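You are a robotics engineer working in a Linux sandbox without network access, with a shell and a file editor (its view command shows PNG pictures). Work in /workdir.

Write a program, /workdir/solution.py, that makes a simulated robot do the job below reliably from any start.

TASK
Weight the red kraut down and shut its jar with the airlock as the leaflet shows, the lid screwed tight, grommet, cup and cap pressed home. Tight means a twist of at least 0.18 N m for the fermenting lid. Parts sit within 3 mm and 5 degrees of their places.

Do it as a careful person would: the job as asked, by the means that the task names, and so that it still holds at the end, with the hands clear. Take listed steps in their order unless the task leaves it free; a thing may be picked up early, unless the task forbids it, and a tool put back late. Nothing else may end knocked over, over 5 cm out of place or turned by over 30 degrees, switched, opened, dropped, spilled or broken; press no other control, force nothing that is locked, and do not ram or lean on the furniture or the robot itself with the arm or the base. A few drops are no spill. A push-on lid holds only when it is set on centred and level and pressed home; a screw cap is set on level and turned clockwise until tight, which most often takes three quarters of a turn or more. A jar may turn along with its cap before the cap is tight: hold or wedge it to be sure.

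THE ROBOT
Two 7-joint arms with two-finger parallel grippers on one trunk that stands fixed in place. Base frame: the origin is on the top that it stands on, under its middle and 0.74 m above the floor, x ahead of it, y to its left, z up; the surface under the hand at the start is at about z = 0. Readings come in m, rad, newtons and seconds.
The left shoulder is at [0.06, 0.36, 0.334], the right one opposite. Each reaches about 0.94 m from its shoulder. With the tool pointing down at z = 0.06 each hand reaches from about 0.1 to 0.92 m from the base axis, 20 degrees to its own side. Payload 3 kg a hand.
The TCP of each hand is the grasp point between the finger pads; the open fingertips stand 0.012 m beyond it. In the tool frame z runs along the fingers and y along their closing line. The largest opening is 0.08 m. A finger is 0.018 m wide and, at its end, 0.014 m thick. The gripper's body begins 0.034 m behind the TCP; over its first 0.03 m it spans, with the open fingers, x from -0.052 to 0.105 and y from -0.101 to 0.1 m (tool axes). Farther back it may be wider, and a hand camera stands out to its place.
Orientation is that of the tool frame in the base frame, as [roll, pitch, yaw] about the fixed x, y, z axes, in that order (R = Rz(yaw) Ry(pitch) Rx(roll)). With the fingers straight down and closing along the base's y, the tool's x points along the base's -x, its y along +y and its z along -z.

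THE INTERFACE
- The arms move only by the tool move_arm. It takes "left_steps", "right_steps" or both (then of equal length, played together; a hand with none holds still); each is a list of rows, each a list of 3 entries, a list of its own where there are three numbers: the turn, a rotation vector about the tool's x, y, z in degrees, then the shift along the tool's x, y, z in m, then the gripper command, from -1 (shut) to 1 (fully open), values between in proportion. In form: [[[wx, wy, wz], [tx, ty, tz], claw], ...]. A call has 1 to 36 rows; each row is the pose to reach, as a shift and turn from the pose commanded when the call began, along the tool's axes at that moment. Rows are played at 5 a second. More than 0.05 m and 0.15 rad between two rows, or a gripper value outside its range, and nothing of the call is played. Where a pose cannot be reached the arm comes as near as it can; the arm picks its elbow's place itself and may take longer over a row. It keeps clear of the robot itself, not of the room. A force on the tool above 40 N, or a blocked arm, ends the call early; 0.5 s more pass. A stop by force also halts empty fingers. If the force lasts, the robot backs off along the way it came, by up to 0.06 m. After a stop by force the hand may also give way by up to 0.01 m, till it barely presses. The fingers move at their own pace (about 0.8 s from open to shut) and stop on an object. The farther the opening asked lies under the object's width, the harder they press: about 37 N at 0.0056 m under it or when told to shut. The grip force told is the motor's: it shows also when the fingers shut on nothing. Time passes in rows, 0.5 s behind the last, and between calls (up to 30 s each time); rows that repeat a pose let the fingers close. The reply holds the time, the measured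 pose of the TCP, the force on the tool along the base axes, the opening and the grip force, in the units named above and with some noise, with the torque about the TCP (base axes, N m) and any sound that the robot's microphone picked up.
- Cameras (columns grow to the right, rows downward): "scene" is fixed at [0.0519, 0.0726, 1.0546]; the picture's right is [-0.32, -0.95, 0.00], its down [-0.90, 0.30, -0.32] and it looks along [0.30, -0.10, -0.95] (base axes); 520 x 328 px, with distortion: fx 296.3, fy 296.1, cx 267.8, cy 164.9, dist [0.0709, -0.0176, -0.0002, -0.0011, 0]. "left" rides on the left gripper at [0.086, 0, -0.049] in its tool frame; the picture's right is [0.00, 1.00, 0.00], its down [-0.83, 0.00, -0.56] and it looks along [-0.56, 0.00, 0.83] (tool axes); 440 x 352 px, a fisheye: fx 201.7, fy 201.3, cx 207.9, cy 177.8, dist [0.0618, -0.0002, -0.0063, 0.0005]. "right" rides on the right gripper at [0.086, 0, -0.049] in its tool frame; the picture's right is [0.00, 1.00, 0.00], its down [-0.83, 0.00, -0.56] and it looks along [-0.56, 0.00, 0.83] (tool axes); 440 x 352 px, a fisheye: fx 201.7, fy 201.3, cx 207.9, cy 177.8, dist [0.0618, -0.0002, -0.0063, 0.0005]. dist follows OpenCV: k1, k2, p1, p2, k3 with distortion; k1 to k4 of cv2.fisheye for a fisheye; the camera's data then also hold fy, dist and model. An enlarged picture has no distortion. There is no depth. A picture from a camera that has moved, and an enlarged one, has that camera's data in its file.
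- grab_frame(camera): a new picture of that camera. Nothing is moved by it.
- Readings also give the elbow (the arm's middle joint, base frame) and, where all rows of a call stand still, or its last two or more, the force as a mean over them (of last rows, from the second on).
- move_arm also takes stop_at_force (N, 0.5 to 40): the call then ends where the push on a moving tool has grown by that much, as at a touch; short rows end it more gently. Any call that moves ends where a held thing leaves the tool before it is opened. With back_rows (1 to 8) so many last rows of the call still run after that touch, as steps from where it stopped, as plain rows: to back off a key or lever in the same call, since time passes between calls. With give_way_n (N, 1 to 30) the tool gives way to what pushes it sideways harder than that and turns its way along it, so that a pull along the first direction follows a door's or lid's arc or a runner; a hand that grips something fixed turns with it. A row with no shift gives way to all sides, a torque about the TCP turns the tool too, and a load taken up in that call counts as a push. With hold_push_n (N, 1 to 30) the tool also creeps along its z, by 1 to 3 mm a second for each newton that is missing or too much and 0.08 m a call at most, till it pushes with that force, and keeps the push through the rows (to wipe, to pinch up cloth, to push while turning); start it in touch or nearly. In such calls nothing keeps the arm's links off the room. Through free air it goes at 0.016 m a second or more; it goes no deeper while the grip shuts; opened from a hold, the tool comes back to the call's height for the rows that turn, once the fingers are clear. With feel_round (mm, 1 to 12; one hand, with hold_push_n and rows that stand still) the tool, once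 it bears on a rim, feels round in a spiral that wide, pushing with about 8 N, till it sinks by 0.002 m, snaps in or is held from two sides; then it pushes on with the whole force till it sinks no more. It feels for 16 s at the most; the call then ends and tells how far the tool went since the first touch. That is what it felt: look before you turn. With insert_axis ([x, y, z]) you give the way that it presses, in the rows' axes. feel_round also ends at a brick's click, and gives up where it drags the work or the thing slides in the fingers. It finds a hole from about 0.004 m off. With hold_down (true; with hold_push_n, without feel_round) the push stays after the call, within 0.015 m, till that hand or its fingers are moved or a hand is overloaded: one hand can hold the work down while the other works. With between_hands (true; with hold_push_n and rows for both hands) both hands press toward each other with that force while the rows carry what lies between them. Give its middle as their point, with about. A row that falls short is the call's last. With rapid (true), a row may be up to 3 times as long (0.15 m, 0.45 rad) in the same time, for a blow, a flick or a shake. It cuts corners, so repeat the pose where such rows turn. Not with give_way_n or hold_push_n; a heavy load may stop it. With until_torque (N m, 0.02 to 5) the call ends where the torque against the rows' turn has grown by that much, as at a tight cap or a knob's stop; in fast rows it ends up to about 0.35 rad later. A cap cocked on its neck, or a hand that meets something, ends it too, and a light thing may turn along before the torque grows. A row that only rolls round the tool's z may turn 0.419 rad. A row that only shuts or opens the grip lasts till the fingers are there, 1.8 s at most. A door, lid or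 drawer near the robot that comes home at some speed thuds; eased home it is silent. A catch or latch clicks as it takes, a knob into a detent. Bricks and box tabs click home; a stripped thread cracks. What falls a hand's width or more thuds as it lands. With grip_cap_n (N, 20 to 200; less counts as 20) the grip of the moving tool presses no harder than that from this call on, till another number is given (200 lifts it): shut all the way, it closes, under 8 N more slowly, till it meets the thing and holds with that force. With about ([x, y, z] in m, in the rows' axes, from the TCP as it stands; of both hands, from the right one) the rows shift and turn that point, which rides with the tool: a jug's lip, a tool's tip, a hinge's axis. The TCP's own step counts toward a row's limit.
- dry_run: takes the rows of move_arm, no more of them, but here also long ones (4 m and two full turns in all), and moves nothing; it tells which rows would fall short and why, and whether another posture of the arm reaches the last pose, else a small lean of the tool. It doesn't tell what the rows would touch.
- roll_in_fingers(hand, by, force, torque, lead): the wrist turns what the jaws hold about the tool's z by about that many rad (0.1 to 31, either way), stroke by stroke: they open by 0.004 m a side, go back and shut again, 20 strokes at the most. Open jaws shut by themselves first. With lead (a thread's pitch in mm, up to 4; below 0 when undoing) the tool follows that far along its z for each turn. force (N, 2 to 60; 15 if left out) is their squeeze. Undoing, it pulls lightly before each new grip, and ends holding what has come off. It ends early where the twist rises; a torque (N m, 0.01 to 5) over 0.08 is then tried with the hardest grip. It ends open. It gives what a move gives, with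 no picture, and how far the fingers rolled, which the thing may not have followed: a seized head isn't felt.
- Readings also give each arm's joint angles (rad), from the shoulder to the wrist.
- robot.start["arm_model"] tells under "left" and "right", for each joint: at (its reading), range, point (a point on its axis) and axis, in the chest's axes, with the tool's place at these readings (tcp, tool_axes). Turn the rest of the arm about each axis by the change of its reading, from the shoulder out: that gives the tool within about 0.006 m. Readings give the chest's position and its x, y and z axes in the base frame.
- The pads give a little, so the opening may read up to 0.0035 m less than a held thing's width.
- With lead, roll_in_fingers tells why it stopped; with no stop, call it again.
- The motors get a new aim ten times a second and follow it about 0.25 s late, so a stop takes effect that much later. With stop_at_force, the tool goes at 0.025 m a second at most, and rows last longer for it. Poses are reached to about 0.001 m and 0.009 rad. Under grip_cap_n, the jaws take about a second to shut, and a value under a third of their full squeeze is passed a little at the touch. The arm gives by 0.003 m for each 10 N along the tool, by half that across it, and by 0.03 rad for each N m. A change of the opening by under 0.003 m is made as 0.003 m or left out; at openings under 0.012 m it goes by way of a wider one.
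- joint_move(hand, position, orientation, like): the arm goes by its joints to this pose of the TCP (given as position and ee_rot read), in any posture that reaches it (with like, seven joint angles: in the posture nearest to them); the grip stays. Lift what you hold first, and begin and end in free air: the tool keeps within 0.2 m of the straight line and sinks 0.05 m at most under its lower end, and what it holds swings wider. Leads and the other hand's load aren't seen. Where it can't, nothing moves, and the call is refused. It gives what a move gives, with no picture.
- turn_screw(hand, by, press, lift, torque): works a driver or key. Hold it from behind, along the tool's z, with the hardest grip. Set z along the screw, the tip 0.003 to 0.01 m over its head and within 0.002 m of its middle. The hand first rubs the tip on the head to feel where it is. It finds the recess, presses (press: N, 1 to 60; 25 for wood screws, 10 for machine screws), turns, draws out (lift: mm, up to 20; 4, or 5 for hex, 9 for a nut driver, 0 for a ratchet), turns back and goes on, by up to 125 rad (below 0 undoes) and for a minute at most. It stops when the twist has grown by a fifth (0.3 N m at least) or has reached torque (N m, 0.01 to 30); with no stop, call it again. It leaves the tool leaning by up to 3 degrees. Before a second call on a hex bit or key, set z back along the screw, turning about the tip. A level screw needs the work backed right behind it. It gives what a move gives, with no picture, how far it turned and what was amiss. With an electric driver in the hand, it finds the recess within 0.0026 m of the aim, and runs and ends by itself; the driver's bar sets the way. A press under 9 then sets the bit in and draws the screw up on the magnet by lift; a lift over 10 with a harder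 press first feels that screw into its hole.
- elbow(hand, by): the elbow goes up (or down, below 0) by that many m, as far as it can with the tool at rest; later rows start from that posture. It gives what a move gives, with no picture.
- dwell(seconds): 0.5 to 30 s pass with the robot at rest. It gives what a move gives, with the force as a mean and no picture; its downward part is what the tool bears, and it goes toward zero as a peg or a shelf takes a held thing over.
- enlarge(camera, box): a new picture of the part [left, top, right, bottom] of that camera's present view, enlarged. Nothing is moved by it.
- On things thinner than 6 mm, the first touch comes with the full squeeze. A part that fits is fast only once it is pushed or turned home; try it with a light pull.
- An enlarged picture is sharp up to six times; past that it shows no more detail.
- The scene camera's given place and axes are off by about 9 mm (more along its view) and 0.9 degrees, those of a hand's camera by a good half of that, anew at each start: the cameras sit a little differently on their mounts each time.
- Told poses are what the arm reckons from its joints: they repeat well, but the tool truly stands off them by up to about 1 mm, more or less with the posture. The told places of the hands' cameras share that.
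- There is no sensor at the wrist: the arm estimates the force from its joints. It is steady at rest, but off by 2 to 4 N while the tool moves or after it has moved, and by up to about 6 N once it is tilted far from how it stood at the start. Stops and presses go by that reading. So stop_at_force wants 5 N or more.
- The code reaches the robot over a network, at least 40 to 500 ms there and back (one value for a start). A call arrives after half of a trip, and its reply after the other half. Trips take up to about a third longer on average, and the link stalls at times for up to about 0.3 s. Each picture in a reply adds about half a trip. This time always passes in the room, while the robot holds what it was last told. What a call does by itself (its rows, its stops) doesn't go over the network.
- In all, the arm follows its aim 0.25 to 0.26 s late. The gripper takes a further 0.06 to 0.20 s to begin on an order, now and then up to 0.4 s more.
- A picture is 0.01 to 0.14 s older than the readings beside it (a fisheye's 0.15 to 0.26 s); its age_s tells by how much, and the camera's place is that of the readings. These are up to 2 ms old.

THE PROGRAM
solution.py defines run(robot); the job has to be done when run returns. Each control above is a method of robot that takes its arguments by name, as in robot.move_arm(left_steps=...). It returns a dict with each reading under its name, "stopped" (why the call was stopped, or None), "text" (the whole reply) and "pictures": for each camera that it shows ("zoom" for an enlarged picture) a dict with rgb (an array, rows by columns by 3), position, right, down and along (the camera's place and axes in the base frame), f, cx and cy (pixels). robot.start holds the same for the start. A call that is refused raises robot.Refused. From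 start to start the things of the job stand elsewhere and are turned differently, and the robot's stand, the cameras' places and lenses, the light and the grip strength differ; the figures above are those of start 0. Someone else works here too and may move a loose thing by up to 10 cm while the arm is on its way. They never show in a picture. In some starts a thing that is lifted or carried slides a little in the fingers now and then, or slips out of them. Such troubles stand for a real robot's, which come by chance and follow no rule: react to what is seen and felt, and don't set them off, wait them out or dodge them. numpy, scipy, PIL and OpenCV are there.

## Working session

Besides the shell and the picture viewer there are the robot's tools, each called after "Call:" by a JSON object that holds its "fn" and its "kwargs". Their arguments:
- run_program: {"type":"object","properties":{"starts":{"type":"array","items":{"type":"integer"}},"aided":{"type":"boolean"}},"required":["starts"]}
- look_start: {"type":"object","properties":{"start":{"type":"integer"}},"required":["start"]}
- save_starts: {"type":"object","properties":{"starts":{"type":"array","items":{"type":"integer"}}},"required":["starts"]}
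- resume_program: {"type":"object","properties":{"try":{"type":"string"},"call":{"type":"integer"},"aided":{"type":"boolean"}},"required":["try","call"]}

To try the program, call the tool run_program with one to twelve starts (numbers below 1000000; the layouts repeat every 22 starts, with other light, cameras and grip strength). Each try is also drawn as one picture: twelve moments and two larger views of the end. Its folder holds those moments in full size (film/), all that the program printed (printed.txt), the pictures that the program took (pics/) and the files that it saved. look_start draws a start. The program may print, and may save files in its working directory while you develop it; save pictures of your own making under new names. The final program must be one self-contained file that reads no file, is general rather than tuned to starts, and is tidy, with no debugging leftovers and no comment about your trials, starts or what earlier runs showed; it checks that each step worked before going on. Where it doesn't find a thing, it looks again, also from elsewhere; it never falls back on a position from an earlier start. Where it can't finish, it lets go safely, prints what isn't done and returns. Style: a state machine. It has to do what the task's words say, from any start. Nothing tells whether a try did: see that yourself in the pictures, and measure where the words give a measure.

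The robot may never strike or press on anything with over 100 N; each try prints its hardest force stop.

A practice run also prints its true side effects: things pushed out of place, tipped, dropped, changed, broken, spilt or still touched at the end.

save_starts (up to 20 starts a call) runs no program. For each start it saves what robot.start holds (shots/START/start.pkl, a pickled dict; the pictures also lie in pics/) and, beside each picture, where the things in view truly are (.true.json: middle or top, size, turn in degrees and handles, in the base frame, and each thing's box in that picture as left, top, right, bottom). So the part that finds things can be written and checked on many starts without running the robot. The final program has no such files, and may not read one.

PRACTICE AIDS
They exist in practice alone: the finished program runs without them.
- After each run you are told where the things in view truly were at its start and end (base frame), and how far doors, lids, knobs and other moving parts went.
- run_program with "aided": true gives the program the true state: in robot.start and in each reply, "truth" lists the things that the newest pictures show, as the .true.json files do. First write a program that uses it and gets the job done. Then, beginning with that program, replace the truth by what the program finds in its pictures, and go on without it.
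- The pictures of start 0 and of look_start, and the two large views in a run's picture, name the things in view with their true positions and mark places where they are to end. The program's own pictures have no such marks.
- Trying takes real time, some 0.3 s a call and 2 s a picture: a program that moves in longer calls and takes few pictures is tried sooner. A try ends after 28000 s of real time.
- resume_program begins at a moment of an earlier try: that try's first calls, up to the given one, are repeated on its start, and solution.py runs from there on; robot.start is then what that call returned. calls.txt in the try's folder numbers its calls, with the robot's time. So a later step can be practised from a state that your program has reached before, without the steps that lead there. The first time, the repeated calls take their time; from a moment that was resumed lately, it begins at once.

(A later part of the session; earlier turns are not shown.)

```bash
cd /workdir && cat src/p3_arm.py src/p4_hand.py
```

```text
# ---------------------------------------------------------------- arms and free space

JOINT_WEIGHT = np.array([1.0, 1.0, 0.8, 0.8, 0.5, 0.5, 0.3])
GRIPPER_BALLS = MM * np.array(        # millimetres: centre in the tool's axes and radius
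    [[0, y, -66, 42] for y in (-70, -25, 25, 70)] + [[-38, 0, -58, 27], [50, 0, -65, 30], [84, 0, -60, 33]]
    + [[0, 0, -120, 52], [0, 55, -122, 38], [0, 0, -165, 52], [0, 0, -207, 55], [0, 0, -243, 50]])


def gripper_boxes(opening):
    """Fingertips, finger links, body, plug and camera as (low, high) corners in the tool's axes."""
    half = opening / 2 / MM
    boxes = [[[-9, half, -8], [9, half + 14.5, 12]], [[-9, -half - 14.5, -8], [9, -half, 12]],
             [[-10.5, half, -34], [10.5, half + 25.5, -8]], [[-10.5, -half - 25.5, -34], [10.5, -half, -8]],
             [[-30, -102, -130], [30, 102, -34]], [[-53, -18, -78], [-30, 18, -38]],
             [[30, -28, -90], [107, 28, -34]]]
    return MM * np.array(boxes)


def gripper_edges(opening):
    """Points along the edges of the gripper's boxes."""
    out = []
    for low, high in gripper_boxes(opening):
        points = grid(*(np.linspace(a, b, 3 + int((b - a) / 0.025)) for a, b in zip(low, high)))
        out.append(points[(np.isclose(points, low) | np.isclose(points, high)).sum(1) > 1])
    return np.vstack(out)


def gripper_gap(tool, opening, points):
    """Distance from the gripper to the nearest of the points, its body counted a little larger."""
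    boxes = gripper_boxes(opening)
    near = carry(inverse(tool), points)
    near = near[(abs(near - [0.027, 0, -0.06]) < [0.105, 0.125, 0.095]).all(1)]
    beyond = np.maximum(boxes[:, :1] - near, near - boxes[:, 1:])
    gaps = norm(np.maximum(beyond, 0)) + np.minimum(beyond.max(-1), 0)
    return (gaps - 0.002 * (np.arange(len(boxes)) > 3)[:, None]).min(initial=0.02)


def angle_about(axis, start, end):
    return np.arctan2(dot(np.cross(start, end), axis), dot(start, end) - dot(start, axis) * dot(end, axis))


def two_turns(first, second, start, end, branch):
    """Angles about two square axes such that turn(first) turn(second) takes start to end; else NaN."""
    a, b = dot(end, first), dot(start, second)
    rest = dot(start, start) - a * a - b * b
    height = branch * np.sqrt(np.where(rest > -1e-6, abs(rest), np.nan))
    middle = a[:, None] * first + b[:, None] * second + height[:, None] * np.cross(first, second)
    return angle_about(first, middle, end), angle_about(second, start, middle)


class Arm:
    """Kinematics of one arm, and balls that cover its links."""

    def __init__(self, side, start):
        model = start["arm_model"][side]
        chest = pose(np.array(start["chest axes"]).T, start["chest position"])
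        self.at = np.array(model["at"])
        self.low, self.high = np.array(model["range"]).T
        self.point = carry(chest, np.array(model["point"]))
        self.axis = unit(np.array(model["axis"]) @ chest[:3, :3].T)
        self.tool = chest @ pose(np.array(model["tool_axes"]).T, model["tcp"])
        shoulder, _, upper, elbow, wrist = self.point[:5]
        fore = wrist + self.axis[4] * ((elbow - wrist) @ self.axis[4])
        hinge = self.axis
        balls = [(0, shoulder - UP * drop, radius) for drop, radius in ((0.27, 0.1), (0.19, 0.075), (0.11, 0.065))]
        balls += [(1, shoulder + hinge[1] * offset, 0.068) for offset in (-0.06, 0.06)]
        balls += [(2, shoulder + (upper - shoulder) * part, 0.063) for part in (0.33, 0.57, 0.8)]
        balls += [(4, elbow + hinge[3] * offset, 0.062) for offset in (-0.05, 0.05)]
        balls += [(5, fore + (wrist - fore) * part + hinge[5] * offset, radius) for part, offset, radius in
                  ((0.2, 0, 0.063), (0.42, 0.01, 0.06), (0.6, 0.07, 0.045), (0.8, 0.085, 0.045),
                   (1, 0.075, 0.058), (1, 0, 0.058))]
        self.link, self.centre, self.radius = (np.array(column) for column in zip(*balls))

    def joint(self, i, angle):
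        rotation = turn(self.axis[i], angle)
        return pose(rotation, self.point[i] - rotation @ self.point[i])

    def links(self, q):
        """For postures (n, 7): how the base and each link stand off their places in the model."""
        frames = [np.tile(np.eye(4), (len(q), 1, 1))]
        for i in range(7):
            frames.append(frames[-1] @ self.joint(i, q[:, i] - self.at[i]))
        return np.stack(frames, 1)

    def tools(self, q):
        return self.links(q)[:, 7] @ self.tool

    def balls(self, q, extra):
        """Centres (n, m, 3) and radii of the links' balls, then the gripper's and the extra ones."""
        frames = self.links(q)
        arm = carry(frames[:, self.link], self.centre[:, None])[:, :, 0]
        hand = np.vstack([GRIPPER_BALLS, extra])
        return (np.concatenate([arm, carry(frames[:, 7] @ self.tool, hand[:, :3])], 1),
                np.concatenate([self.radius, hand[:, 3]]))

    def postures(self, tools, count=48):
        """Closed-form postures for tool poses, for a sweep of the last joint: (pose index, q)."""
        index, last = grid(np.arange(len(tools)), np.linspace(self.low[6] + 0.1, self.high[6] - 0.1, count)).T
        index, last = index.astype(int), last - self.at[6]
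        sixth = tools[index] @ inverse(self.tool) @ self.joint(6, -last)
        shoulder, elbow, wrist = self.point[0], self.point[3], self.point[4]
        seen = carry(inverse(sixth), shoulder[None])[:, 0] - wrist
        upper, fore = shoulder - elbow, wrist - elbow
        cosine = (upper @ upper + fore @ fore - dot(seen, seen)) / (2 * norm(upper) * norm(fore))
        inner = np.arccos(np.where(abs(cosine) < 1, cosine, np.nan))
        bend = angle_about(self.axis[3], fore, upper) - inner
        goal = carry(self.joint(3, -bend), shoulder[None])[:, 0] - wrist
        found = []
        for wrist_branch, shoulder_branch in itertools.product((1, -1), repeat=2):
            roll, pitch = two_turns(self.axis[4], self.axis[5], seen, goal, wrist_branch)
            lower = turn(self.axis[3], bend) @ turn(self.axis[4], roll) @ turn(self.axis[5], pitch)
            third = sixth[:, :3, :3] @ np.swapaxes(lower, 1, 2)
            pan, lift = two_turns(self.axis[0], self.axis[1], np.tile(self.axis[2], (len(last), 1)),
                                  third @ self.axis[2], shoulder_branch)
            rest = np.swapaxes(turn(self.axis[0], pan) @ turn(self.axis[1], lift), 1, 2) @ third
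            twist = angle_about(self.axis[2], self.axis[1], rest @ self.axis[1])
            found.append(np.stack([pan, lift, twist, bend, roll, pitch, last], 1) + self.at)
        q = (np.vstack(found) - self.low) % (2 * np.pi) + self.low
        good = self.margin(q) > 0.11
        return np.tile(index, 4)[good], q[good]

    def nearest(self, tool, like):
        """The posture for a tool pose that is nearest to another, or None if all are far from it."""
        q = self.postures(tool[None], 240)[1]
        apart = norm((q - like) * JOINT_WEIGHT)
        return q[apart.argmin()] if len(q) and apart.min() < 0.8 else None

    def margin(self, q):
        return np.minimum(q - self.low, self.high - q).min(-1)

    def strain(self, q):
        """How awkward postures are: near a joint's limit, or far from elbow-up and untwisted."""
        room = np.minimum(q - self.low, self.high - q)
        return ((np.maximum(0.45 - room, 0) / 0.25) ** 2).sum(-1) + (q[:, [0, 2, 4]] ** 2) @ [0.25, 0.35, 0.15]


class Space:
    """Where one arm, with its load, may go: clear of the things, the room and both arms."""

    def __init__(self, arm, load, points, other_balls):
        self.arm, self.load = arm, load
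        self.things = cKDTree(points)
        self.other = other_balls

    def gap(self, q, gripper=True):
        """Least clearance of each posture; without gripper, that may come near the table and the things."""
        centres, radii = self.arm.balls(q, self.load)
        links = len(self.arm.radius)
        moving = centres[:, 5:]
        x, y, z = np.moveaxis(moving, -1, 0)
        things = np.minimum(z - BOARD, self.things.query(moving, distance_upper_bound=0.16)[0])
        if not gripper:
            things[:, links - 5:links + 2] = things[:, links - 5 + len(GRIPPER_BALLS):] = 1
        room = [things, REACH_X - x, x - BEHIND_X, REACH_Y[1] - y, y - REACH_Y[0],
                np.maximum(SHELF[0] - x, SHELF[1] - z),
                np.hypot(np.maximum(x - 0.06 + 0.2 * np.maximum(z - 0.12, 0), 0), np.maximum(abs(y) - 0.05, 0)),
                (norm(moving[:, :, None] - self.other[0]) - self.other[1]).min(-1) - 0.01]
        own = norm(centres[:, links - 2:, None] - centres[:, None, :7]) - radii[links - 2:, None] - radii[:7]
        return np.minimum((np.min(room, 0) - radii[5:]).min(1), own.min((1, 2)) - 0.018)

    def clear_between(self, a, b, margin):
        return self.gap(a + (b - a) * spaced(0, 1, 0.05 / max(abs(b - a).max(), 0.05))[:, None]).min() >= margin

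    def route(self, start, goal, rng):
        """Postures from start to goal whose straight joint moves are clear; None if none is found."""
        ends = np.array([start, goal])
        margin = min(0.02, self.gap(ends).min() - 0.003)
        if self.clear_between(start, goal, margin):
            return ends
        raised = shift(UP * np.array([[0.05], [0.1], [0.17]]))[:, None] @ self.arm.tools(ends)
        near = start + (goal - start) * rng.random((900, 1))
        near += rng.normal(size=near.shape) * rng.uniform(0.1, 0.8, (len(near), 1))
        nodes = np.vstack([self.arm.postures(raised.reshape(-1, 4, 4), 24)[1], near[self.arm.margin(near) > 0.1]])
        nodes = np.vstack([ends, nodes[self.gap(nodes) > 0.025][:350]])
        cost = norm((nodes[:, None] - nodes) * JOINT_WEIGHT) + 0.25
        checked = set()
        for _ in range(400):
            length, before = dijkstra(cost, indices=0, return_predecessors=True)
            if length[1] > 99:
                break
            path = [1]
            while path[-1]:
                path.append(before[path[-1]])
            for a, b in zip(path, path[1:]):
                if (a, b) not in checked and not self.clear_between(nodes[a], nodes[b], margin):
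                    cost[a, b] = cost[b, a] = 999
                    break
                checked.add((a, b))
            else:
                return nodes[path[::-1]]
        return None


# ---------------------------------------------------------------- the hands

OPEN = 0.08                           # the largest opening
NO_BALLS = np.zeros((0, 4))


class Hand:
    """Moves one arm and takes its camera's pictures. Both hands share one set of readings."""

    def __init__(self, robot, side, readings):
        self.robot, self.side, self.readings = robot, side, readings
        self.arm = Arm(side, robot.start)
        self.outward = 1 if side == "left" else -1
        self.asked_opening = OPEN
        self.load = None              # what the hand holds, as a body in the tool's axes
        picture = robot.start["pictures"].get(side) or self.call("grab_frame", camera=side)["pictures"][side]
        self.lens = Lens(picture)
        self.mount = inverse(self.tool) @ told_camera(picture)
        self.gain = 1.0
        self.calibrated = False

    def call(self, control, **arguments):
        try:
            reply = getattr(self.robot, control)(**arguments)
        except self.robot.Refused as refusal:
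            raise Setback(f"{control} was refused: {refusal}") from None
        self.readings.update(reply)
        return reply

    def reading(self, name):
        return np.array(self.readings[f"{self.side}_{name}"], float)

    @property
    def tool(self):
        return pose(Rotation.from_euler("xyz", self.reading("ee_rot")).as_matrix(), self.reading("position"))

    @property
    def posture(self):
        return self.reading("joint angles")

    @property
    def opening(self):
        return float(self.reading("width"))

    def extra_balls(self, opening=None, load=None):
        """Balls that cover the fingers and the load."""
        half = (self.opening if opening is None else opening) / 2
        balls = [[0, side * (half + out), z, radius]
                 for side in (1, -1) for out, z, radius in ((0.007, 0.002, 0.014), (0.014, -0.02, 0.018))]
        load = load or self.load
        if load:
            points = load.points()
            cells = np.unique(np.floor((points - points.min(0)) / 0.03), axis=0, return_inverse=True)[1].ravel()
            for cell in range(cells.max() + 1):
                centre = points[cells == cell].mean(0)
                balls.append([*centre, norm(points[cells == cell] - centre).max()])
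        return np.array(balls)

    def balls(self):
        centres, radii = self.arm.balls(self.posture[None], self.extra_balls())
        return centres[0], radii

    def rows(self, goal, step, hold):
        """Rows along the straight line from the tool's pose to the goal."""
        change = inverse(self.tool) @ goal
        spin, offset = Rotation.from_matrix(change[:3, :3]).as_rotvec(degrees=True), change[:3, 3]
        count = int(np.ceil(max(min(norm(offset) / step, 36 - hold), norm(offset) / 0.048, norm(spin) / 7, 1)))
        claw = float(np.clip(2 * self.asked_opening / OPEN - 1, -1, 1))
        return [[(spin * part).tolist(), (offset * part).tolist(), claw]
                for part in np.minimum(np.arange(1, count + hold + 1) / count, 1)]

    def line(self, goal, step=0.025, hold=0, **options):
        return self.call("move_arm", **{f"{self.side}_steps": self.rows(goal, step, hold)}, **options)

    def glide(self, goal, step=0.025, within=0.002):
        """A straight move through free air, made good until the tool is within so much of the goal."""
        for _ in range(3):
            reply = self.line(goal, step, **({"stop_at_force": 10} if step < 0.01 else {}))
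            if reply["stopped"]:
                raise Setback(f"the {self.side} hand was stopped: {reply['stopped']}")
            miss = norm(self.tool[:3, 3] - goal[:3, 3])
            if miss < within:
                return
        if miss > 0.003:
            raise Setback(f"the {self.side} hand falls short")

    def rise(self, height):
        self.line(shift(UP * height) @ self.tool, 0.015)

    def can_reach(self, goal):
        reply = self.call("dry_run", **{f"{self.side}_steps": self.rows(goal, 0.025, 0)})
        return not reply.get(f"{self.side} hand would fall short")

    def set_opening(self, opening, **options):
        self.asked_opening = min(opening, OPEN)
        claw = 2 * self.asked_opening / OPEN - 1
        return self.call("move_arm", **{f"{self.side}_steps": [[[0, 0, 0], [0, 0, 0], claw]] * 3}, **options)

    def hop(self, start, goal):
        """A straight move of the joints, in pieces over which the tool stays near its chord."""
        tools = self.arm.tools(np.linspace(start, goal, 9))
        path = tools[:, :3, 3]
        if (norm(path - np.linspace(path[0], path[-1], 9)).max() > 0.08 or abs(goal - start).max() > 1.8
                or path[:, 2].min() < path[[0, -1], 2].min() - 0.02):
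            self.hop(start, (start + goal) / 2)
            self.hop((start + goal) / 2, goal)
            return
        reply = self.call("joint_move", hand=self.side, position=path[-1].tolist(), like=goal.tolist(),
                          orientation=Rotation.from_matrix(tools[-1, :3, :3]).as_euler("xyz").tolist())
        if reply["stopped"]:
            raise Setback(f"the {self.side} arm was stopped: {reply['stopped']}")

    def rest(self, seconds=0.5):
        self.call("dwell", seconds=seconds)

    def picture(self, points=None):
        """The camera's whole picture, or an enlargement of the part that shows the points."""
        if points is None:
            return self.call("grab_frame", camera=self.side)["pictures"][self.side]
        pixels = self.lens.pixels(carry(inverse(self.tool @ self.mount), points))
        middle = (pixels.min(0) + pixels.max(0)) / 2
        half = np.clip(np.ptp(pixels, axis=0).max() / 2 + 8, 37, 150)
        middle = np.clip(middle, half, self.lens.size - half)
        box = [int(edge) for edge in (*(middle - half), *(middle + half))]
        return self.call("enlarge", camera=self.side, box=box)["pictures"]["zoom"]

    def view(self, body=None):
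        """A view of everything, or a close one of a body."""
        points = body and body.middle + 1.3 * body.shape.reach * np.vstack([np.eye(3), -np.eye(3)])
        return View(self.picture(points), self.tool, self.mount, self.opening, self.gain)

    def held(self):
        """Where the load is in the room."""
        return self.load.moved(self.tool)

    def calibrate_camera(self):
        """Finds how the camera really sits on the tool, and its colour cast. Needs the table in view."""
        shots = []
        for opening in (0.012, 0.04, OPEN):
            self.set_opening(opening)
            self.rest()
            shots.append((self.picture(carry(self.tool, finger_edges(max(opening, 0.04))[0])), self.opening))
        mount, share = calibrate(shots, self.mount)
        if share > 0.5:
            self.mount, self.calibrated = mount, True
        self.gain = self.gain * self.view().balance()


class Rig:
    """Both hands, and what is known of the things round them."""

    def __init__(self, robot):
        self.readings = dict(robot.start)
        self.hands = [Hand(robot, side, self.readings) for side in SIDES]
        self.bodies = {}              # shape: where it was last seen, unless it is held
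        self.fixtures = grid(spaced(0.45, 0.7, 0.025), spaced(-0.5, 0.45, 0.025), spaced(0.03, 0.28, 0.05))
        self.busy = self.hands[0]     # the hand that works; the other one is parked
        self.rng = np.random.default_rng(0)

    def other(self, hand):
        return self.hands[hand is self.hands[0]]

    def points(self, *but):
        return np.vstack([self.fixtures] + [body.points() for shape, body in self.bodies.items() if shape not in but])

    def space(self, hand, opening=None, load=None):
        return Space(hand.arm, hand.extra_balls(opening, load), self.points(), self.other(hand).balls())

    def travel(self, hand, posture):
        """Takes the arm to a posture, round everything that is known."""
        for _ in range(3):
            if abs(hand.posture - posture).max() < 0.02:
                return
            path = self.space(hand).route(hand.posture, posture, self.rng)
            if path is None:
                continue
            for stop in path[1:]:
                hand.hop(hand.posture, stop)
                if abs(hand.posture - stop).max() > 0.3:
                    break
            if norm(hand.tool[:3, 3] - hand.arm.tools(posture[None])[0, :3, 3]) < 0.01:
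                return
        raise Setback(f"no free way for the {hand.side} arm")

    def ranked(self, hand, tools, costs=0.0, space=None, gripper=True, each=3):
        """Clear postures for the tool poses, the best first: (cost, pose index, posture)."""
        index, q = hand.arm.postures(tools, 120)
        cost = (costs + np.zeros(len(tools)))[index] + hand.arm.strain(q) + 0.25 * norm((q - hand.posture) * JOINT_WEIGHT)
        order = np.argsort(cost)
        space, taken = space or self.space(hand), np.zeros(len(tools), int)
        for chunk in np.array_split(order, len(order) // 300 + 1):
            chunk = chunk[taken[index[chunk]] < each]
            for i in chunk[space.gap(q[chunk], gripper) > 0.008] if len(chunk) else ():
                taken[index[i]] += 1
                if taken[index[i]] <= each:
                    yield cost[i], index[i], q[i]

    def go(self, hand, tools, costs=0.0):
        """Takes the hand to the best of the tool poses that it can get to; tells which."""
        trouble = Setback(f"the {hand.side} hand cannot get there")
        for _, index, posture in itertools.islice(self.ranked(hand, tools, costs, each=1), 5):
            try:
                self.travel(hand, posture)
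                return index
            except Setback as setback:
                trouble = setback
        raise trouble

    def approaches(self, hand, tools, starts, costs):
        """Ways to reach tool poses along straight lines from their starts, or from above these.

        Yields (cost, pose index, posture to begin in), the best first."""
        space = self.space(hand)
        for cost, index, posture in itertools.islice(self.ranked(hand, tools, costs, space, False, 2), 150):
            for rise in (0, 0.04, 0.08, 0.12):
                posture = hand.arm.nearest(shift(UP * rise) @ starts[index], posture)
                if posture is None or space.gap(posture[None], False) < 0.005:
                    break
                if space.gap(posture[None]) > 0.005:
                    yield cost, index, posture
                    break

    def approach(self, hands, tools, starts, costs):
        """Takes the hand that suits best to the start for one of the tool poses: (hand, pose index)."""
        ways = [(*way, hand) for hand in hands
                for way in itertools.islice(self.approaches(hand, tools, starts, costs), 4)]
        trouble = Setback("no hand can get there")
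        for _, index, posture, hand in sorted(ways, key=lambda way: way[0]):
            try:
                self.take_turn(hand)
                self.travel(hand, posture)
                if hand.can_reach(tools[index]):
                    hand.glide(starts[index])
                    return hand, index
            except Setback as setback:
                trouble = setback
        raise trouble

    def take_turn(self, hand):
        """Makes a hand the one that works, and gets the other out of its way."""
        if hand is not self.busy:
            self.park(self.busy)
            self.busy = hand

    def park(self, hand):
        places = grid([0.3, 0.36], hand.outward * np.array([0.42, 0.47]), [0.36, 0.42])
        if norm(places - hand.tool[:3, 3]).min() > 0.03:
            self.go(hand, pose(pointing_down(spaced(-60, 60, 30))[:, None], places).reshape(-1, 4, 4))
```

```bash
cd /workdir && cat src/p5_lookout.py src/p6_steps.py
```

```text
# ---------------------------------------------------------------- looking

class Lookout:
    """Looks for things and measures them, and keeps the rig's knowledge of the table up to date."""

    SURVEY = ((0.33, 0.3), (0.26, 0.1), (0.36, 0.42))       # x and outward y of each hand
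    MOVED = 0.13                                            # how far off a moved thing is looked for

    def __init__(self, rig):
        self.rig, self.bodies = rig, rig.bodies
        self.leaflet = self.ground = None
        self.stack = [JAR]                                  # the jar and the parts that are on it
        self.measured = set()                               # shapes whose pose is more than a sighting

    def hiding(self, place, *but, within=0.15):
        """What may hide a place from a camera."""
        near = [body for shape, body in self.bodies.items() if shape not in but
                and (shape in self.stack or shape in self.measured) and norm(body.foot[:2] - place[:2]) < within]
        return [self.leaflet] + near + [hand.held() for hand in self.rig.hands if hand.load and hand.load.shape not in but]

    def survey(self):
        """Looks over the whole table with both hands, from other places each time; returns the views."""
        rig, views = self.rig, []
        for hand in rig.hands:
            rig.take_turn(hand)
            for x, y in self.SURVEY:
                place = [x, hand.outward * y, 0.33] + rig.rng.uniform(-0.04, 0.04, 3) * [1, 1, 0.3] * bool(self.ground)
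                yaws = np.array([0, 15, -15, 35, -35])
                rig.go(hand, pose(pointing_down(yaws, 22), place), abs(yaws) / 15)
                if not hand.calibrated and not hand.load:
                    hand.calibrate_camera()
                views.append(hand.view())
        self.leaflet = Leaflet.find(views) or self.leaflet
        if not self.leaflet or not all(hand.calibrated for hand in rig.hands):
            raise Setback("the leaflet or the fingers are not made out")
        self.find_stack(views, (0.3, 0), 0.3)
        others = self.hiding(np.zeros(3), within=np.inf)
        self.ground = Ground(views, [self.leaflet, self.bodies[JAR]])
        rig.fixtures = np.vstack([self.leaflet.points(), self.ground.points()])
        for shape in self.loose():
            for place in self.sight(shape, views)[:1]:
                if shape not in self.bodies or norm(self.bodies[shape].middle - place) > 0.03:
                    self.bodies[shape] = Body(shape, [*place[:2], BOARD])
                    self.measured.discard(shape)
        return views

    def loose(self):
        held = [hand.load.shape for hand in self.rig.hands if hand.load]
        return [shape for shape in (*PARTS, STAND) if shape not in self.stack + held]

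    def sight(self, shape, views, centre=(0.38, 0), span=(0.32, 0.65)):
        """Places on the table where the views suggest the shape."""
        return sightings(shape, views, centre, span, 0.025, self.hiding(np.zeros(3), shape, within=np.inf))

    def find_stack(self, views, centre, span):
        """Finds the jar by the topmost broad thing in it or on it, and moves the stack there."""
        mark = [shape for shape in self.stack if shape.radius > 0.03][-1]
        old = self.bodies.get(mark) or Body(JAR, np.zeros(3))
        others = [self.leaflet] + [hand.held() for hand in self.rig.hands if hand.load]
        places = sightings(mark, views, centre, span, 0.11 if mark is JAR else old.middle[2], others)
        if not places:
            raise Setback("the jar is not found")
        if JAR not in self.bodies or norm(places[0][:2] - old.foot[:2]) > 0.012:
            self.bodies.setdefault(JAR, old)
            guide = LID if LID in self.stack else JAR
            rough = self.bodies[guide].moved(shift((places[0] - old.foot) * [1, 1, 0]))
            self.move_stack(slide(rough, views, 0.03, others).foot - self.bodies[guide].foot)

    def move_stack(self, offset):
        for shape in self.stack:
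            self.bodies[shape] = self.bodies[shape].moved(shift(offset))

    def look_at(self, body, distance, leans, earlier=(), hands=None):
        """Aims a camera at a body, from another side than the earlier views; returns the hand."""
        rig = self.rig
        yaw, lean = grid(np.arange(0, 360, 15), leans).T
        others = self.hiding(body.middle, body.shape, within=0.25)
        marks = body.points()[::len(body.shape.points) // 24]
        ways = []
        for hand in hands or rig.hands:
            tools = pose(pointing_down(yaw, lean), body.middle) @ shift(-carry(hand.mount, UP[None] * distance)[0])
            eyes = (tools @ hand.mount)[:, :3, 3]
            bearing = unit((eyes - body.middle) * [1, 1, 0])
            costs = 0.05 * abs(lean - leans[0]) + 8 * np.array(
                [Sight(hand.lens, tool, hand.mount, OPEN).covered(marks, others).mean() for tool in tools])
            for view in earlier:
                costs += 3 * np.maximum(bearing @ unit(view.eye - body.middle), 0)
            if earlier:
                costs += 3 * norm(body.axis[:2]) * (1 - abs(bearing @ body.axis))
            ways += [(*way, hand) for way in itertools.islice(rig.ranked(hand, tools, costs, each=1), 4)]
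        trouble = Setback(f"no camera can be aimed at the {body.shape.name}")
        for _, _, posture, hand in sorted(ways, key=lambda way: way[0] + 2 * (way[3] is not rig.busy)):
            try:
                rig.take_turn(hand)
                rig.travel(hand, posture)
                hand.rest()
                return hand
            except Setback as setback:
                trouble = setback
        raise trouble

    def find(self, shape):
        """Measures a loose part: where it was last seen, or else wherever a new survey suggests it."""
        if shape in self.bodies and self.inspect(self.bodies[shape]):
            return
        self.bodies.pop(shape, None)
        for place in self.sight(shape, self.survey()):
            if self.inspect(Body(shape, [*place[:2], BOARD])):
                return
        raise Setback(f"the {shape.name} is not found")

    def inspect(self, body):
        """Looks closely at a loose part and at its neighbours; tells whether it is there."""
        shape = body.shape
        self.measured.discard(shape)
        wide = [self.look_at(body, 0.24, (25, 10, 40)).view()]
        for place in self.sight(shape, wide, body.middle, self.MOVED)[:2]:
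            body = identify(shape, wide, place, self.hiding(place, shape))[0]
            if overlap(body, wide, self.hiding(place, shape)) > 0.3:
                break
        else:
            return False
        self.bodies[shape], close = body, []
        while len(close) < 4:
            hand = self.look_at(body, 0.17, (0, -10, 15, 30), close or wide)
            close.append(hand.view(body))
            if len(wide) < 2:
                wide.append(hand.view())
            others = self.hiding(body.middle, shape)
            body, margin = identify(shape, close + wide[:1], body.middle, others)
            if not confirmed(body, close[-1:], others):
                if len(close) > 1:
                    return False
            elif margin > 0.02:
                break
        self.bodies[shape] = body
        self.measured.add(shape)
        self.update_neighbours(body, wide)
        return True

    def update_neighbours(self, part, views):
        for shape in self.loose():
            old = self.bodies.get(shape)
            if shape is part.shape or not old or norm(old.middle - part.middle) > 0.2:
                continue
            others = self.hiding(old.middle, shape)
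            if shape in self.measured and overlap(old, views, others) > 0.5:
                continue
            for place in self.sight(shape, views, old.middle, self.MOVED)[:1]:
                body = identify(shape, views, place, self.hiding(place, shape))[0]
                if overlap(body, views, self.hiding(place, shape)) > 0.35:
                    self.bodies[shape] = body
                    self.measured.add(shape)

    def measure_load(self, hand, views):
        """Fits the load to views taken while it was held, and notes how it sits in the fingers."""
        axes = hand.tool[:3, :3]
        prior = stiffness([0.002, 0.0005, 0.003], [1, 4, 1], axes)
        body = measure(hand.held(), views, prior, (), 0.01, (axes[:, 0], axes[:, 2]))
        if not body:
            raise Setback(f"the {hand.load.shape.name} does not sit in the fingers as it should")
        hand.load = body.moved(inverse(hand.tool))

    def measure_base(self, shape, views):
        """Fits a part of the stack to the views, and moves the whole stack with it."""
        old = self.bodies[shape]
        body = measure(old, views, STANDING, self.hiding(old.foot, shape), 0.012)
        if not body:
            raise Setback(f"the {shape.name} is not where it was")
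        self.move_stack((body.foot - old.foot) * [1, 1, 0])
        return body


# ---------------------------------------------------------------- the leaflet's steps

PAD_MIDDLE, PAD_HALF = 0.003, 0.008   # where a pad's middle is along the tool, and half its size
PLAY = 0.007                          # how much wider than a part the fingers open


class Step:
    """One part of the leaflet: where it goes, how it is held and how it is made fast.

    Its foot belongs seat above its base's foot. The pads grip it between the heights of band, width
    apart and aside off its axis. It may be let go up to drop above its seat, and rests up to proud
    above that until it is made fast. All in millimetres."""

    def __init__(self, shape, base, seat, band, width, aside=0, squeeze=20, drop=0, proud=1.5, fastening=None):
        self.shape, self.base, self.squeeze, self.fastening = shape, base, squeeze, fastening
        self.seat, self.width, self.aside, self.drop, self.proud = MM * np.array([seat, width, aside, drop, proud])
        self.band = MM * np.array(band)

    def holds(self):
        """Ways to hold the part: tool poses in its frame, with their leans, widths and costs."""
        low, high = self.band
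        lean, out, height, side = grid(np.arange(-176, 180, 8), [0, 0.003, 0.006],
                                       spaced(low - 0.003, high + 0.003, max((high - low) / 12, 0.0015)),
                                       [1, -1] if self.aside else [0]).T
        pad = np.c_[out * np.sign(lean), side * self.aside, height]
        tools = pose(pointing_down(0, lean), pad) @ shift(-UP * PAD_MIDDLE)
        line = carry(inverse(tools), np.outer(spaced(low, high, MM), UP))[..., ::2] - [0, PAD_MIDDLE]
        touch = (abs(line) < PAD_HALF).all(-1).sum(1) * MM
        costs = 3 * (1 - np.minimum(touch / min(high - low, 2 * PAD_HALF), 1)) + 100 * out
        costs += 15 * abs(height - (low + high) / 2)
        good = (touch > 0.0055) & ((out == 0) | (abs(lean) > 20))
        holds = [(tool, angle, self.width, cost) for tool, angle, cost in zip(tools[good], lean[good], costs[good])]
        if self.shape.radius < OPEN / 2:
            radius, height = self.shape.profile.T
            end = min(radius[height == 0].max(), radius[height == self.shape.height].max())
            endways = pose(turn(X, np.pi / 2), UP * self.shape.height / 2)
            holds += [(endways @ shift(-UP * (PAD_MIDDLE + out)), 180, self.shape.height, 3 + 200 * out)
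                      for out in np.arange(0, end + 0.003, 0.002)]
        return map(np.array, zip(*holds))

    def let_go_height(self, hold, stack):
        """How far above its seat a part so held can be let go, given points of the stack round the seat."""
        if abs(hold[2, 1]) < 0.2 and -28 < np.degrees(np.arctan2(hold[2, 0], -hold[2, 2])) < 95:
            for height in spaced(0, self.drop, 0.002):
                if gripper_gap(shift(UP * height) @ hold, self.width + PLAY, stack) > 0.001:
                    return height
        return None

    def grasps(self, body, stack, things, ground):
        """Tool poses, widths and costs to take the part as it lies; dear ones serve only to set it aside."""
        holds, leans, widths, costs = self.holds()
        tools = body.frame @ pose(turn(UP, np.radians(np.arange(0, 360, 10))))[:, None] @ holds
        steep = tools[..., 2, 2] < -0.6
        for i in np.flatnonzero(steep.any(0)):
            height = self.let_go_height(holds[i], stack)
            if gripper_gap(holds[i], widths[i] + PLAY, self.shape.points) < 0.001:
                steep[:, i] = False
            elif height is None:
                costs[i] += 20 + abs((leans[i] + 169) % 360 - 180) / (2 if body.tilt > 135 else 60)
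            else:
                costs[i] += abs(leans[i]) / 15 + 250 * height
        things = things[norm(things - body.middle) < 0.25]
        edges = {width: gripper_edges(width + PLAY) for width in set(widths)}
        found, blocked = {}, {}
        for i, spin in sorted(zip(*np.nonzero(steep.T)), key=lambda pair: costs[pair[0]]):
            tool, kind = tools[spin, i], (spin, leans[i], holds[i, 1, 3] > 0.03)
            if kind in found or any(norm(tool[:3, 3] - place) < depth for place, depth in blocked.get(kind, ())):
                continue
            gap = 0.02 if ground.gap(carry(tool, edges[widths[i]])) > 0.0018 else 0
            for back in (0, 0.02, 0.045):
                if gap > 0.001:
                    gap = min(gap, gripper_gap(tool @ shift(-UP * back), widths[i] + PLAY, things))
            if gap > 0.001:
                found[kind] = tool, widths[i], costs[i] + 0.006 / gap
            else:
                blocked.setdefault(kind, []).append((tool[:3, 3], 0.001 - gap))
        if not found:
            raise Setback("there is no room to grip it")
        return map(np.array, zip(*found.values()))


STEPS = (
    Step(DISC, JAR, 85, (3.4, 28), 12, squeeze=35, proud=3),
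    Step(WEIGHT, DISC, 3.4, (12, 28), 34, squeeze=40, proud=3),
    Step(SEAL, JAR, 114, (0, 10.5), 7.9, aside=43, proud=3),
    Step(LID, JAR, 107.5, (20, 40), 48, squeeze=35, proud=10, fastening="screw"),
    Step(GROMMET, LID, 30, (10, 20), 28, drop=4, proud=6, fastening="press"),
    Step(CUP, GROMMET, 1, (19, 58), 35, drop=6, proud=8, fastening="press"),
    Step(BELL, CUP, 31, (0, 37.5), 19, drop=14, proud=3),
    Step(CAP, CUP, 46.5, (0, 24), 41.8, proud=8, fastening="press"),
)
```

```bash
cd /workdir && cat src/p7_job.py src/devlog.py
```

```text
# ---------------------------------------------------------------- the job

class Job:
    """The state machine. Each state is a method that returns the next one; a setback leads to recover."""

    PATIENCE = 9                      # setbacks that one step may take

    def __init__(self, robot):
        self.rig = Rig(robot)
        self.lookout = Lookout(self.rig)
        self.bodies = self.rig.bodies
        self.steps = list(STEPS)      # those still to do
        self.setbacks = 0
        self.hand = None              # the hand that has the part
        self.width = 0                # of the part, where it is gripped

    def run(self):
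        state = self.prepare
        while state:
            try:
                state = state()
            except Setback as setback:
                state = self.note(setback)

    def note(self, setback):
        print(f"{self.step.shape.name}: {setback}")
        self.setbacks += 1
        return self.recover if self.setbacks <= self.PATIENCE else self.give_up

    @property
    def step(self):
        return self.steps[0]

    def seat(self):
        """The part as it is to sit."""
        return Body(self.step.shape, self.bodies[self.step.base].foot + UP * self.step.seat)

    def stack_points(self):
        return np.vstack([self.bodies[shape].points() for shape in self.lookout.stack])

    # ------------------------------------------------------------ states

    def prepare(self):
        """Raises the hands and draws them back from the leaflet, then looks over the table."""
        for hand in self.rig.hands:
            hand.line(shift(UP * max(0.37 - hand.tool[2, 3], 0)) @ hand.tool)
            hand.line(shift(X * min(0.5 - hand.tool[0, 3], 0)) @ hand.tool, 0.04)
        for hand in self.rig.hands:
            self.rig.park(hand)
        self.lookout.survey()
        return self.find

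    def find(self):
        self.lookout.find(self.step.shape)
        return self.pick

    def pick(self):
        """Takes the part, lifts it clear of the stack and measures how it sits in the fingers."""
        rig, step, body = self.rig, self.step, self.bodies[self.step.shape]
        stack = self.stack_points()
        tools, widths, costs = step.grasps(body, stack - self.seat().foot, rig.points(step.shape), self.lookout.ground)
        costs += rig.rng.random(len(costs)) * self.setbacks
        hand, index = rig.approach(rig.hands, tools, tools @ shift(-UP * 0.07), costs)
        self.hand, self.width = hand, widths[index]
        hand.set_opening(self.width + PLAY)
        hand.rest()
        others = self.lookout.hiding(body.middle, step.shape)
        seen = measure(body, [hand.view(body)], stiffness([0.003, 0.003, 0.0007], 1.5), others)
        if not seen:
            raise Setback("it is no longer where it was")
        goal = pose(swing(body.axis, seen.axis), seen.middle) @ shift(-body.middle) @ tools[index]
        self.bodies[step.shape] = seen
        hand.glide(goal @ shift(-UP * 0.03), within=0.0006)
        hand.line(goal, 0.005, stop_at_force=8)
        if norm(hand.tool[:3, 3] - goal[:3, 3]) > 0.003:
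            raise Setback("the fingers met something on the way")
        hand.set_opening(0, grip_cap_n=step.squeeze)
        if not self.gripped():
            raise Setback("the fingers did not close on it")
        load = self.bodies.pop(step.shape).moved(inverse(hand.tool))
        hand.load = load.moved(shift(Y * (np.round(load.middle[1] / 0.043) * step.aside - load.middle[1])))
        hand.line(shift(UP * 0.02) @ hand.tool, 0.005)
        hand.rise(max(stack[:, 2].max() + 0.02 - hand.held().lowest(), 0.03))
        return self.examine

    def gripped(self):
        return -0.005 < self.hand.opening - self.width < 0.002

    def examine(self):
        """Measures the load, and decides whether it can go to its seat as it is held."""
        hand = self.hand
        if not self.gripped():
            raise Setback("it slipped out")
        hand.rest()
        self.lookout.measure_load(hand, [hand.view(hand.held())])
        return self.set_aside if self.let_go_height() is None else self.set_on

    def let_go_height(self):
        return self.step.let_go_height(inverse(self.hand.load.frame), self.stack_points() - self.seat().foot)

    def set_on(self):
        """Carries the part over the jar, measures its base, lowers it to its seat and lets go."""
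        rig, lookout, hand, step = self.rig, self.lookout, self.hand, self.step
        top = self.stack_points()[:, 2].max()
        tools = self.seat().frame @ pose(turn(UP, np.radians(np.arange(0, 360, 15)))) @ inverse(hand.load.frame)
        clear = top - self.seat().foot[2]
        starts = shift(np.cross(tools[:, :3, 1], UP) * 0.065 + UP * (clear + 0.05)) @ tools
        rig.approach([hand], tools, starts, rig.rng.random(len(tools)) * self.setbacks)
        hand.rest()
        known = self.seat().foot
        lookout.find_stack([hand.view()], known, lookout.MOVED)
        if norm(self.seat().foot - known) > 0.015:
            return self.set_on
        views = [hand.view(self.bodies[step.base])]
        lookout.measure_base(step.base, views)
        hand.glide(self.aligned(clear + 0.012))
        hand.rest()
        lookout.measure_load(hand, [hand.view(hand.held())])
        views.append(hand.view(self.bodies[step.base]))
        lookout.measure_base(step.base, views)
        height = self.let_go_height()
        if height is None:
            return self.set_aside
        hand.glide(self.aligned(clear + 0.004), within=0.0003)
        hand.line(self.aligned(height or -0.003), 0.003, stop_at_force=7)
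        if self.above_seat() > height + step.proud:
            hand.line(hand.tool, hold=4, hold_push_n=10, feel_round=3, insert_axis=(-hand.tool[2, :3]).tolist())
        if self.above_seat() > height + step.proud:
            raise Setback("it does not go down to its seat")
        self.let_go()
        return self.fasten if step.fastening else self.check

    def aligned(self, height):
        """The tool pose that has the load upright, so high above its seat."""
        held, seat = self.hand.held(), self.seat()
        return pose(swing(held.axis, UP), seat.at(height)) @ shift(-held.foot) @ self.hand.tool

    def above_seat(self):
        return self.hand.held().foot[2] - self.seat().foot[2]

    def let_go(self):
        hand = self.hand
        self.bodies[self.step.shape] = hand.held()
        hand.set_opening(self.width + PLAY, grip_cap_n=200)
        hand.load = None
        hand.line(hand.tool @ shift(-UP * 0.025), 0.008)
        hand.rise(0.06)
        hand.set_opening(OPEN)

    def set_aside(self):
        """Puts the part down on a free spot, as nearly upright as the gripper allows, to grip it anew."""
        rig, hand, ground = self.rig, self.hand, self.lookout.ground
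        shape, edges = self.step.shape, gripper_edges(self.width + PLAY)
        ways = []
        for lean in range(-40, 62, 3):
            body = hand.load.moved(pose(pointing_down(0, lean)))
            fall = max(0.003 - carry(pose(pointing_down(0, lean)), edges)[:, 2].min() + body.lowest(), 0)
            awkward = np.interp(body.tilt, [0, 10, 75, 90, 115, 180], [9 * (shape is CUP), 6, 6, 1, 3, 12])
            if fall < 0.008:
                ways.append((awkward + 100 * fall, pose(pointing_down(0, lean), UP * (fall - body.lowest()) - body.middle * [1, 1, 0])))
        if not ways:
            raise Setback("it cannot be put down as it is held")
        spots = grid(spaced(0.22, 0.42, 0.04), spaced(-0.5, 0.5, 0.04), [0])
        spots[:, 2] = ground.level(spots)
        ring = turn(UP, np.radians(np.arange(0, 360, 30))) @ X * (shape.reach + 0.025)
        room = cKDTree(rig.points()).query(spots + UP * 0.02)[0]
        good = (ground.level(spots[:, None] + ring) == spots[:, 2:]).all(1) & (spots[:, 2] < 2 * BOARD)
        best = np.argsort(-np.minimum(room, 0.13) * good + 0.05 * norm(spots - hand.tool[:3, 3]))[:5]
        tools = pose(turn(UP, np.radians(np.arange(0, 360, 20)))[:, None], spots[best]).reshape(-1, 4, 4)
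        tools = tools @ min(ways, key=lambda way: way[0])[1]
        things = rig.points()
        tools = tools[[ground.gap(carry(tool, edges)) > 0.002 and gripper_gap(tool, OPEN, things) > 0.012 for tool in tools]]
        index = rig.approach([hand], tools, shift(UP * 0.06) @ tools, np.zeros(len(tools)))[1]
        hand.line(tools[index], 0.005, stop_at_force=6)
        self.let_go()
        self.setbacks += 1
        return self.find

    def fasten(self):
        """Comes down on the part from straight above, and screws it tight or presses it home."""
        rig, step = self.rig, self.step
        part = self.measure_part()
        screw = step.fastening == "screw"
        height = step.band.mean() + 0.004 + PAD_MIDDLE if screw else {GROMMET: 0.02, CUP: 0.0584, CAP: 0.024}[step.shape] + 0.012
        tools = pose(pointing_down(np.arange(0, 360, 15)), part.at(height))
        self.hand, index = rig.approach([rig.busy], tools, shift(UP * 0.05) @ tools, np.zeros(len(tools)))
        hand = self.hand
        if screw:
            hand.set_opening(step.width + PLAY)
            hand.glide(tools[index], 0.005, 0.0005)
            hand.call("roll_in_fingers", hand=hand.side, by=12, force=25, torque=0.25, lead=3)
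            hand.set_opening(step.width + PLAY)
        else:
            hand.set_opening({GROMMET: 0.012, CUP: 0.02, CAP: 0.016}[step.shape])
            hand.glide(shift(UP * 0.012) @ tools[index], within=0.0005)
            hand.line(shift(-UP * 0.008) @ tools[index], 0.002, stop_at_force=6)
            hand.line(hand.tool, hold=12, hold_push_n=28)
        hand.rise(0.06)
        hand.set_opening(OPEN)
        return self.check

    def measure_part(self):
        """Measures the part where it has been set, and its base with it."""
        lookout, shape = self.lookout, self.step.shape
        body, views = self.bodies[shape], []
        for leans in ((25, 35, 15), (-5, 5, 15)):
            hand = lookout.look_at(body, 0.17, leans, views, [self.rig.busy])
            views.append(hand.view(body))
        body = measure(body, views, stiffness(0.004, 4), lookout.hiding(body.foot, shape), 0.01)
        if not body:
            raise Setback("it is not where it was set")
        self.bodies[shape] = body
        lookout.measured.add(shape)
        return body

    def check(self):
        part, seat = self.measure_part(), self.seat()
        if norm(part.foot[:2] - seat.foot[:2]) > 0.003 or part.tilt > 4:
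            raise Setback("it does not sit right")
        self.lookout.stack.append(self.steps.pop(0).shape)
        self.setbacks = 0
        return self.find if self.steps else self.finish

    def recover(self):
        for hand in self.rig.hands:
            if hand.load and not self.gripped():
                self.bodies[self.step.shape] = Body(self.step.shape, [*hand.held().foot[:2], BOARD])
                hand.load = None
            if not hand.load and hand.opening < self.width + PLAY / 2:
                hand.set_opening(self.width + PLAY, grip_cap_n=200)
            if hand.tool[2, 3] < 0.3:
                hand.rise(0.06)
            if not hand.load:
                hand.set_opening(OPEN)
        if self.hand and self.hand.load:
            return self.examine
        return self.find if self.lookout.ground else self.prepare

    def give_up(self):
        print("Not done:", ", ".join(step.shape.name for step in self.steps))
        return None

    def finish(self):
        for hand in self.rig.hands:
            self.rig.park(hand)
        print("Done.")
        return None


def run(robot):
    Job(robot).run()


import pickle, time, traceback
np.set_printoptions(precision=1, suppress=True, linewidth=200)
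LOG = open('log.txt', 'w'); STORE = []; TRUTH = {}; HOPS = []; FITS = []; PLANS = []; T0 = time.process_time()
def log(*a):
    print(*a, file=LOG, flush=True)
NAMES = {'kraut jar': JAR, 'packing disc': DISC, 'pickling weight': WEIGHT, 'jar seal': SEAL, 'fermenting lid': LID,
         'rubber grommet': GROMMET, 'airlock cup': CUP, 'airlock bell': BELL, 'airlock cap': CAP}
NAME = {v: k for k, v in NAMES.items()}
_call = Hand.call
NCALL = [0]
def call(self, control, **k):
    NCALL[0] += 1
    short = ' '.join((f'{len(v)}r {np.round(v[-1][0], 1)} {np.array(v[-1][1]) * 1e3} c{(v[-1][2] + 1) * 40:.0f}' if a.endswith('_steps') else f'{a}={np.round(v, 3).tolist()}') for a, v in k.items() if a not in ('like', 'orientation', 'hand', 'camera'))
    q0 = self.posture
    try:
        r = _call(self, control, **k)
        if 'like' in k: HOPS.append((self.side, q0, np.array(k['like']), self.posture))
    except Setback as e:
        if 'like' in k: HOPS.append((self.side, q0, np.array(k['like']), None))
        log(f'  #{NCALL[0]} {self.side} {control} {short} REFUSED {e} {q0.round(2).tolist()} {np.round(k.get("like", 0), 2).tolist()}'); raise
    for th in r.get('truth', []): TRUTH[th['name']] = th
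    extra = [l for l in r['text'].split('\n') if not l.startswith(('left_', 'right_', 'clock', 'chest', 'left joints allow', 'right joints allow'))]
    if control in ('move_arm', 'joint_move', 'roll_in_fingers'):
        dq = f" dq {abs(self.posture - k['like']).max():.2f} q{self.posture}" if 'like' in k else ''
        log(f"  #{NCALL[0]} t{r['clock']:.0f} {self.side[0]} {control[:4]} {short} -> {self.reading('position') * 1e3} F{self.reading('force')} Tz{self.reading('torque')[2]:.2f} w{self.opening * 1e3:.1f} g{self.reading('gripper_force'):.0f}{dq} {' | '.join(extra)[:600]}")
    elif control == 'dry_run' and r.get(f'{self.side} hand would fall short'):
        log(f"  #{NCALL[0]} dry {short} {r['text'][:400]}")
    elif control == 'dwell' and any(extra): log(f"  #{NCALL[0]} dwell {' | '.join(extra)[:300]}")
    return r
Hand.call = call
_View = View.__init__
def view_init(self, picture, *a):
    _View(self, picture, *a); self.args = (picture, *a)
View.__init__ = view_init
_view = Hand.view
STATE = ['']
def view(self, body=None):
    v = _view(self, body); picture = dict(v.args[0]); picture['rgb'] = cv2.imencode('.png', picture['rgb'])[1]
    STORE.append((STATE[0], self.side, (picture, *v.args[1:]), NCALL[0], dict(TRUTH))); v.number = len(STORE) - 1
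    return v
Hand.view = view
def plain(b): return b and ((b.shape.name, b.foot, b.axis) if isinstance(b, Body) else ('leaflet', b.frame))
def report(kind, start, body, views, others, more=''):
    FITS.append((kind, STATE[0], [v.number for v in views], plain(start), plain(body), [plain(o) for o in others]))
    b = body or start; th = TRUTH.get(NAME.get(b.shape)); f, t = evidence(b, views, others)
    log(f"   F{len(FITS) - 1} {kind} {b.shape.name} v{[v.number for v in views]} {'' if body else 'FAILED '}foot {b.foot * 1e3} tilt {b.tilt:.1f} moved {(b.foot - start.foot) * 1e3} {degrees_between(b.axis, start.axis):.1f}deg q{f / t:.2f} o{overlap(b, views, others):.2f}",
        f"err {(b.middle - th['centre']) * 1e3} tilt {th.get('tilt', 0)}" if th and 'centre' in th else '', more)
_measure, _identify = measure, identify
def measure(body, views, prior, others=(), *a, **k):
    r = _measure(body, views, prior, others, *a, **k); report('measure', body, r, views, others); return r
def identify(shape, views, place, others=(), *a, **k):
    r = _identify(shape, views, place, others, *a, **k); report('identify', Body.around(shape, place, UP), r[0], views, others, f'margin {r[1] * 1e3:.0f}'); return r
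def wrap(name):
    old = getattr(Job, name)
    def new(self, *a):
        STATE[0] = f"{name} {self.step.shape.name if self.steps else ''}"
        log(f"== {STATE[0]} cpu{time.process_time() - T0:.0f} {a[0] if a else ''}")
        if name == 'pick': PLANS.append(dict(step=self.step.shape.name, bodies=[plain(b) for b in self.bodies.values()], stack=[s.name for s in self.lookout.stack]))
        return old(self, *a)
    setattr(Job, name, new)
for name in ('prepare', 'find', 'pick', 'examine', 'set_on', 'set_aside', 'fasten', 'press', 'screw', 'check', 'recover', 'note', 'give_up', 'finish'):
    if hasattr(Job, name): wrap(name)
_above = Job.above_seat
def above(self):
    r = _above(self); log(f"   above seat {r * 1e3:.1f} off {(self.hand.held().foot - self.seat().foot)[:2] * 1e3} tilt {self.hand.held().tilt:.1f} lean {degrees_between(self.hand.tool[:3, 2], -UP):.0f}"); return r
Job.above_seat = above
def run(robot):
    job = Job(robot)
    try:
        job.run()
    except Exception:
        log(traceback.format_exc()); print(traceback.format_exc()[-600:])
    log(f'cpu{time.process_time() - T0:.0f}')
    pickle.dump(dict(store=STORE, hops=HOPS, truth=TRUTH, fits=FITS, plans=PLANS), open('log.pkl', 'wb'))
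```

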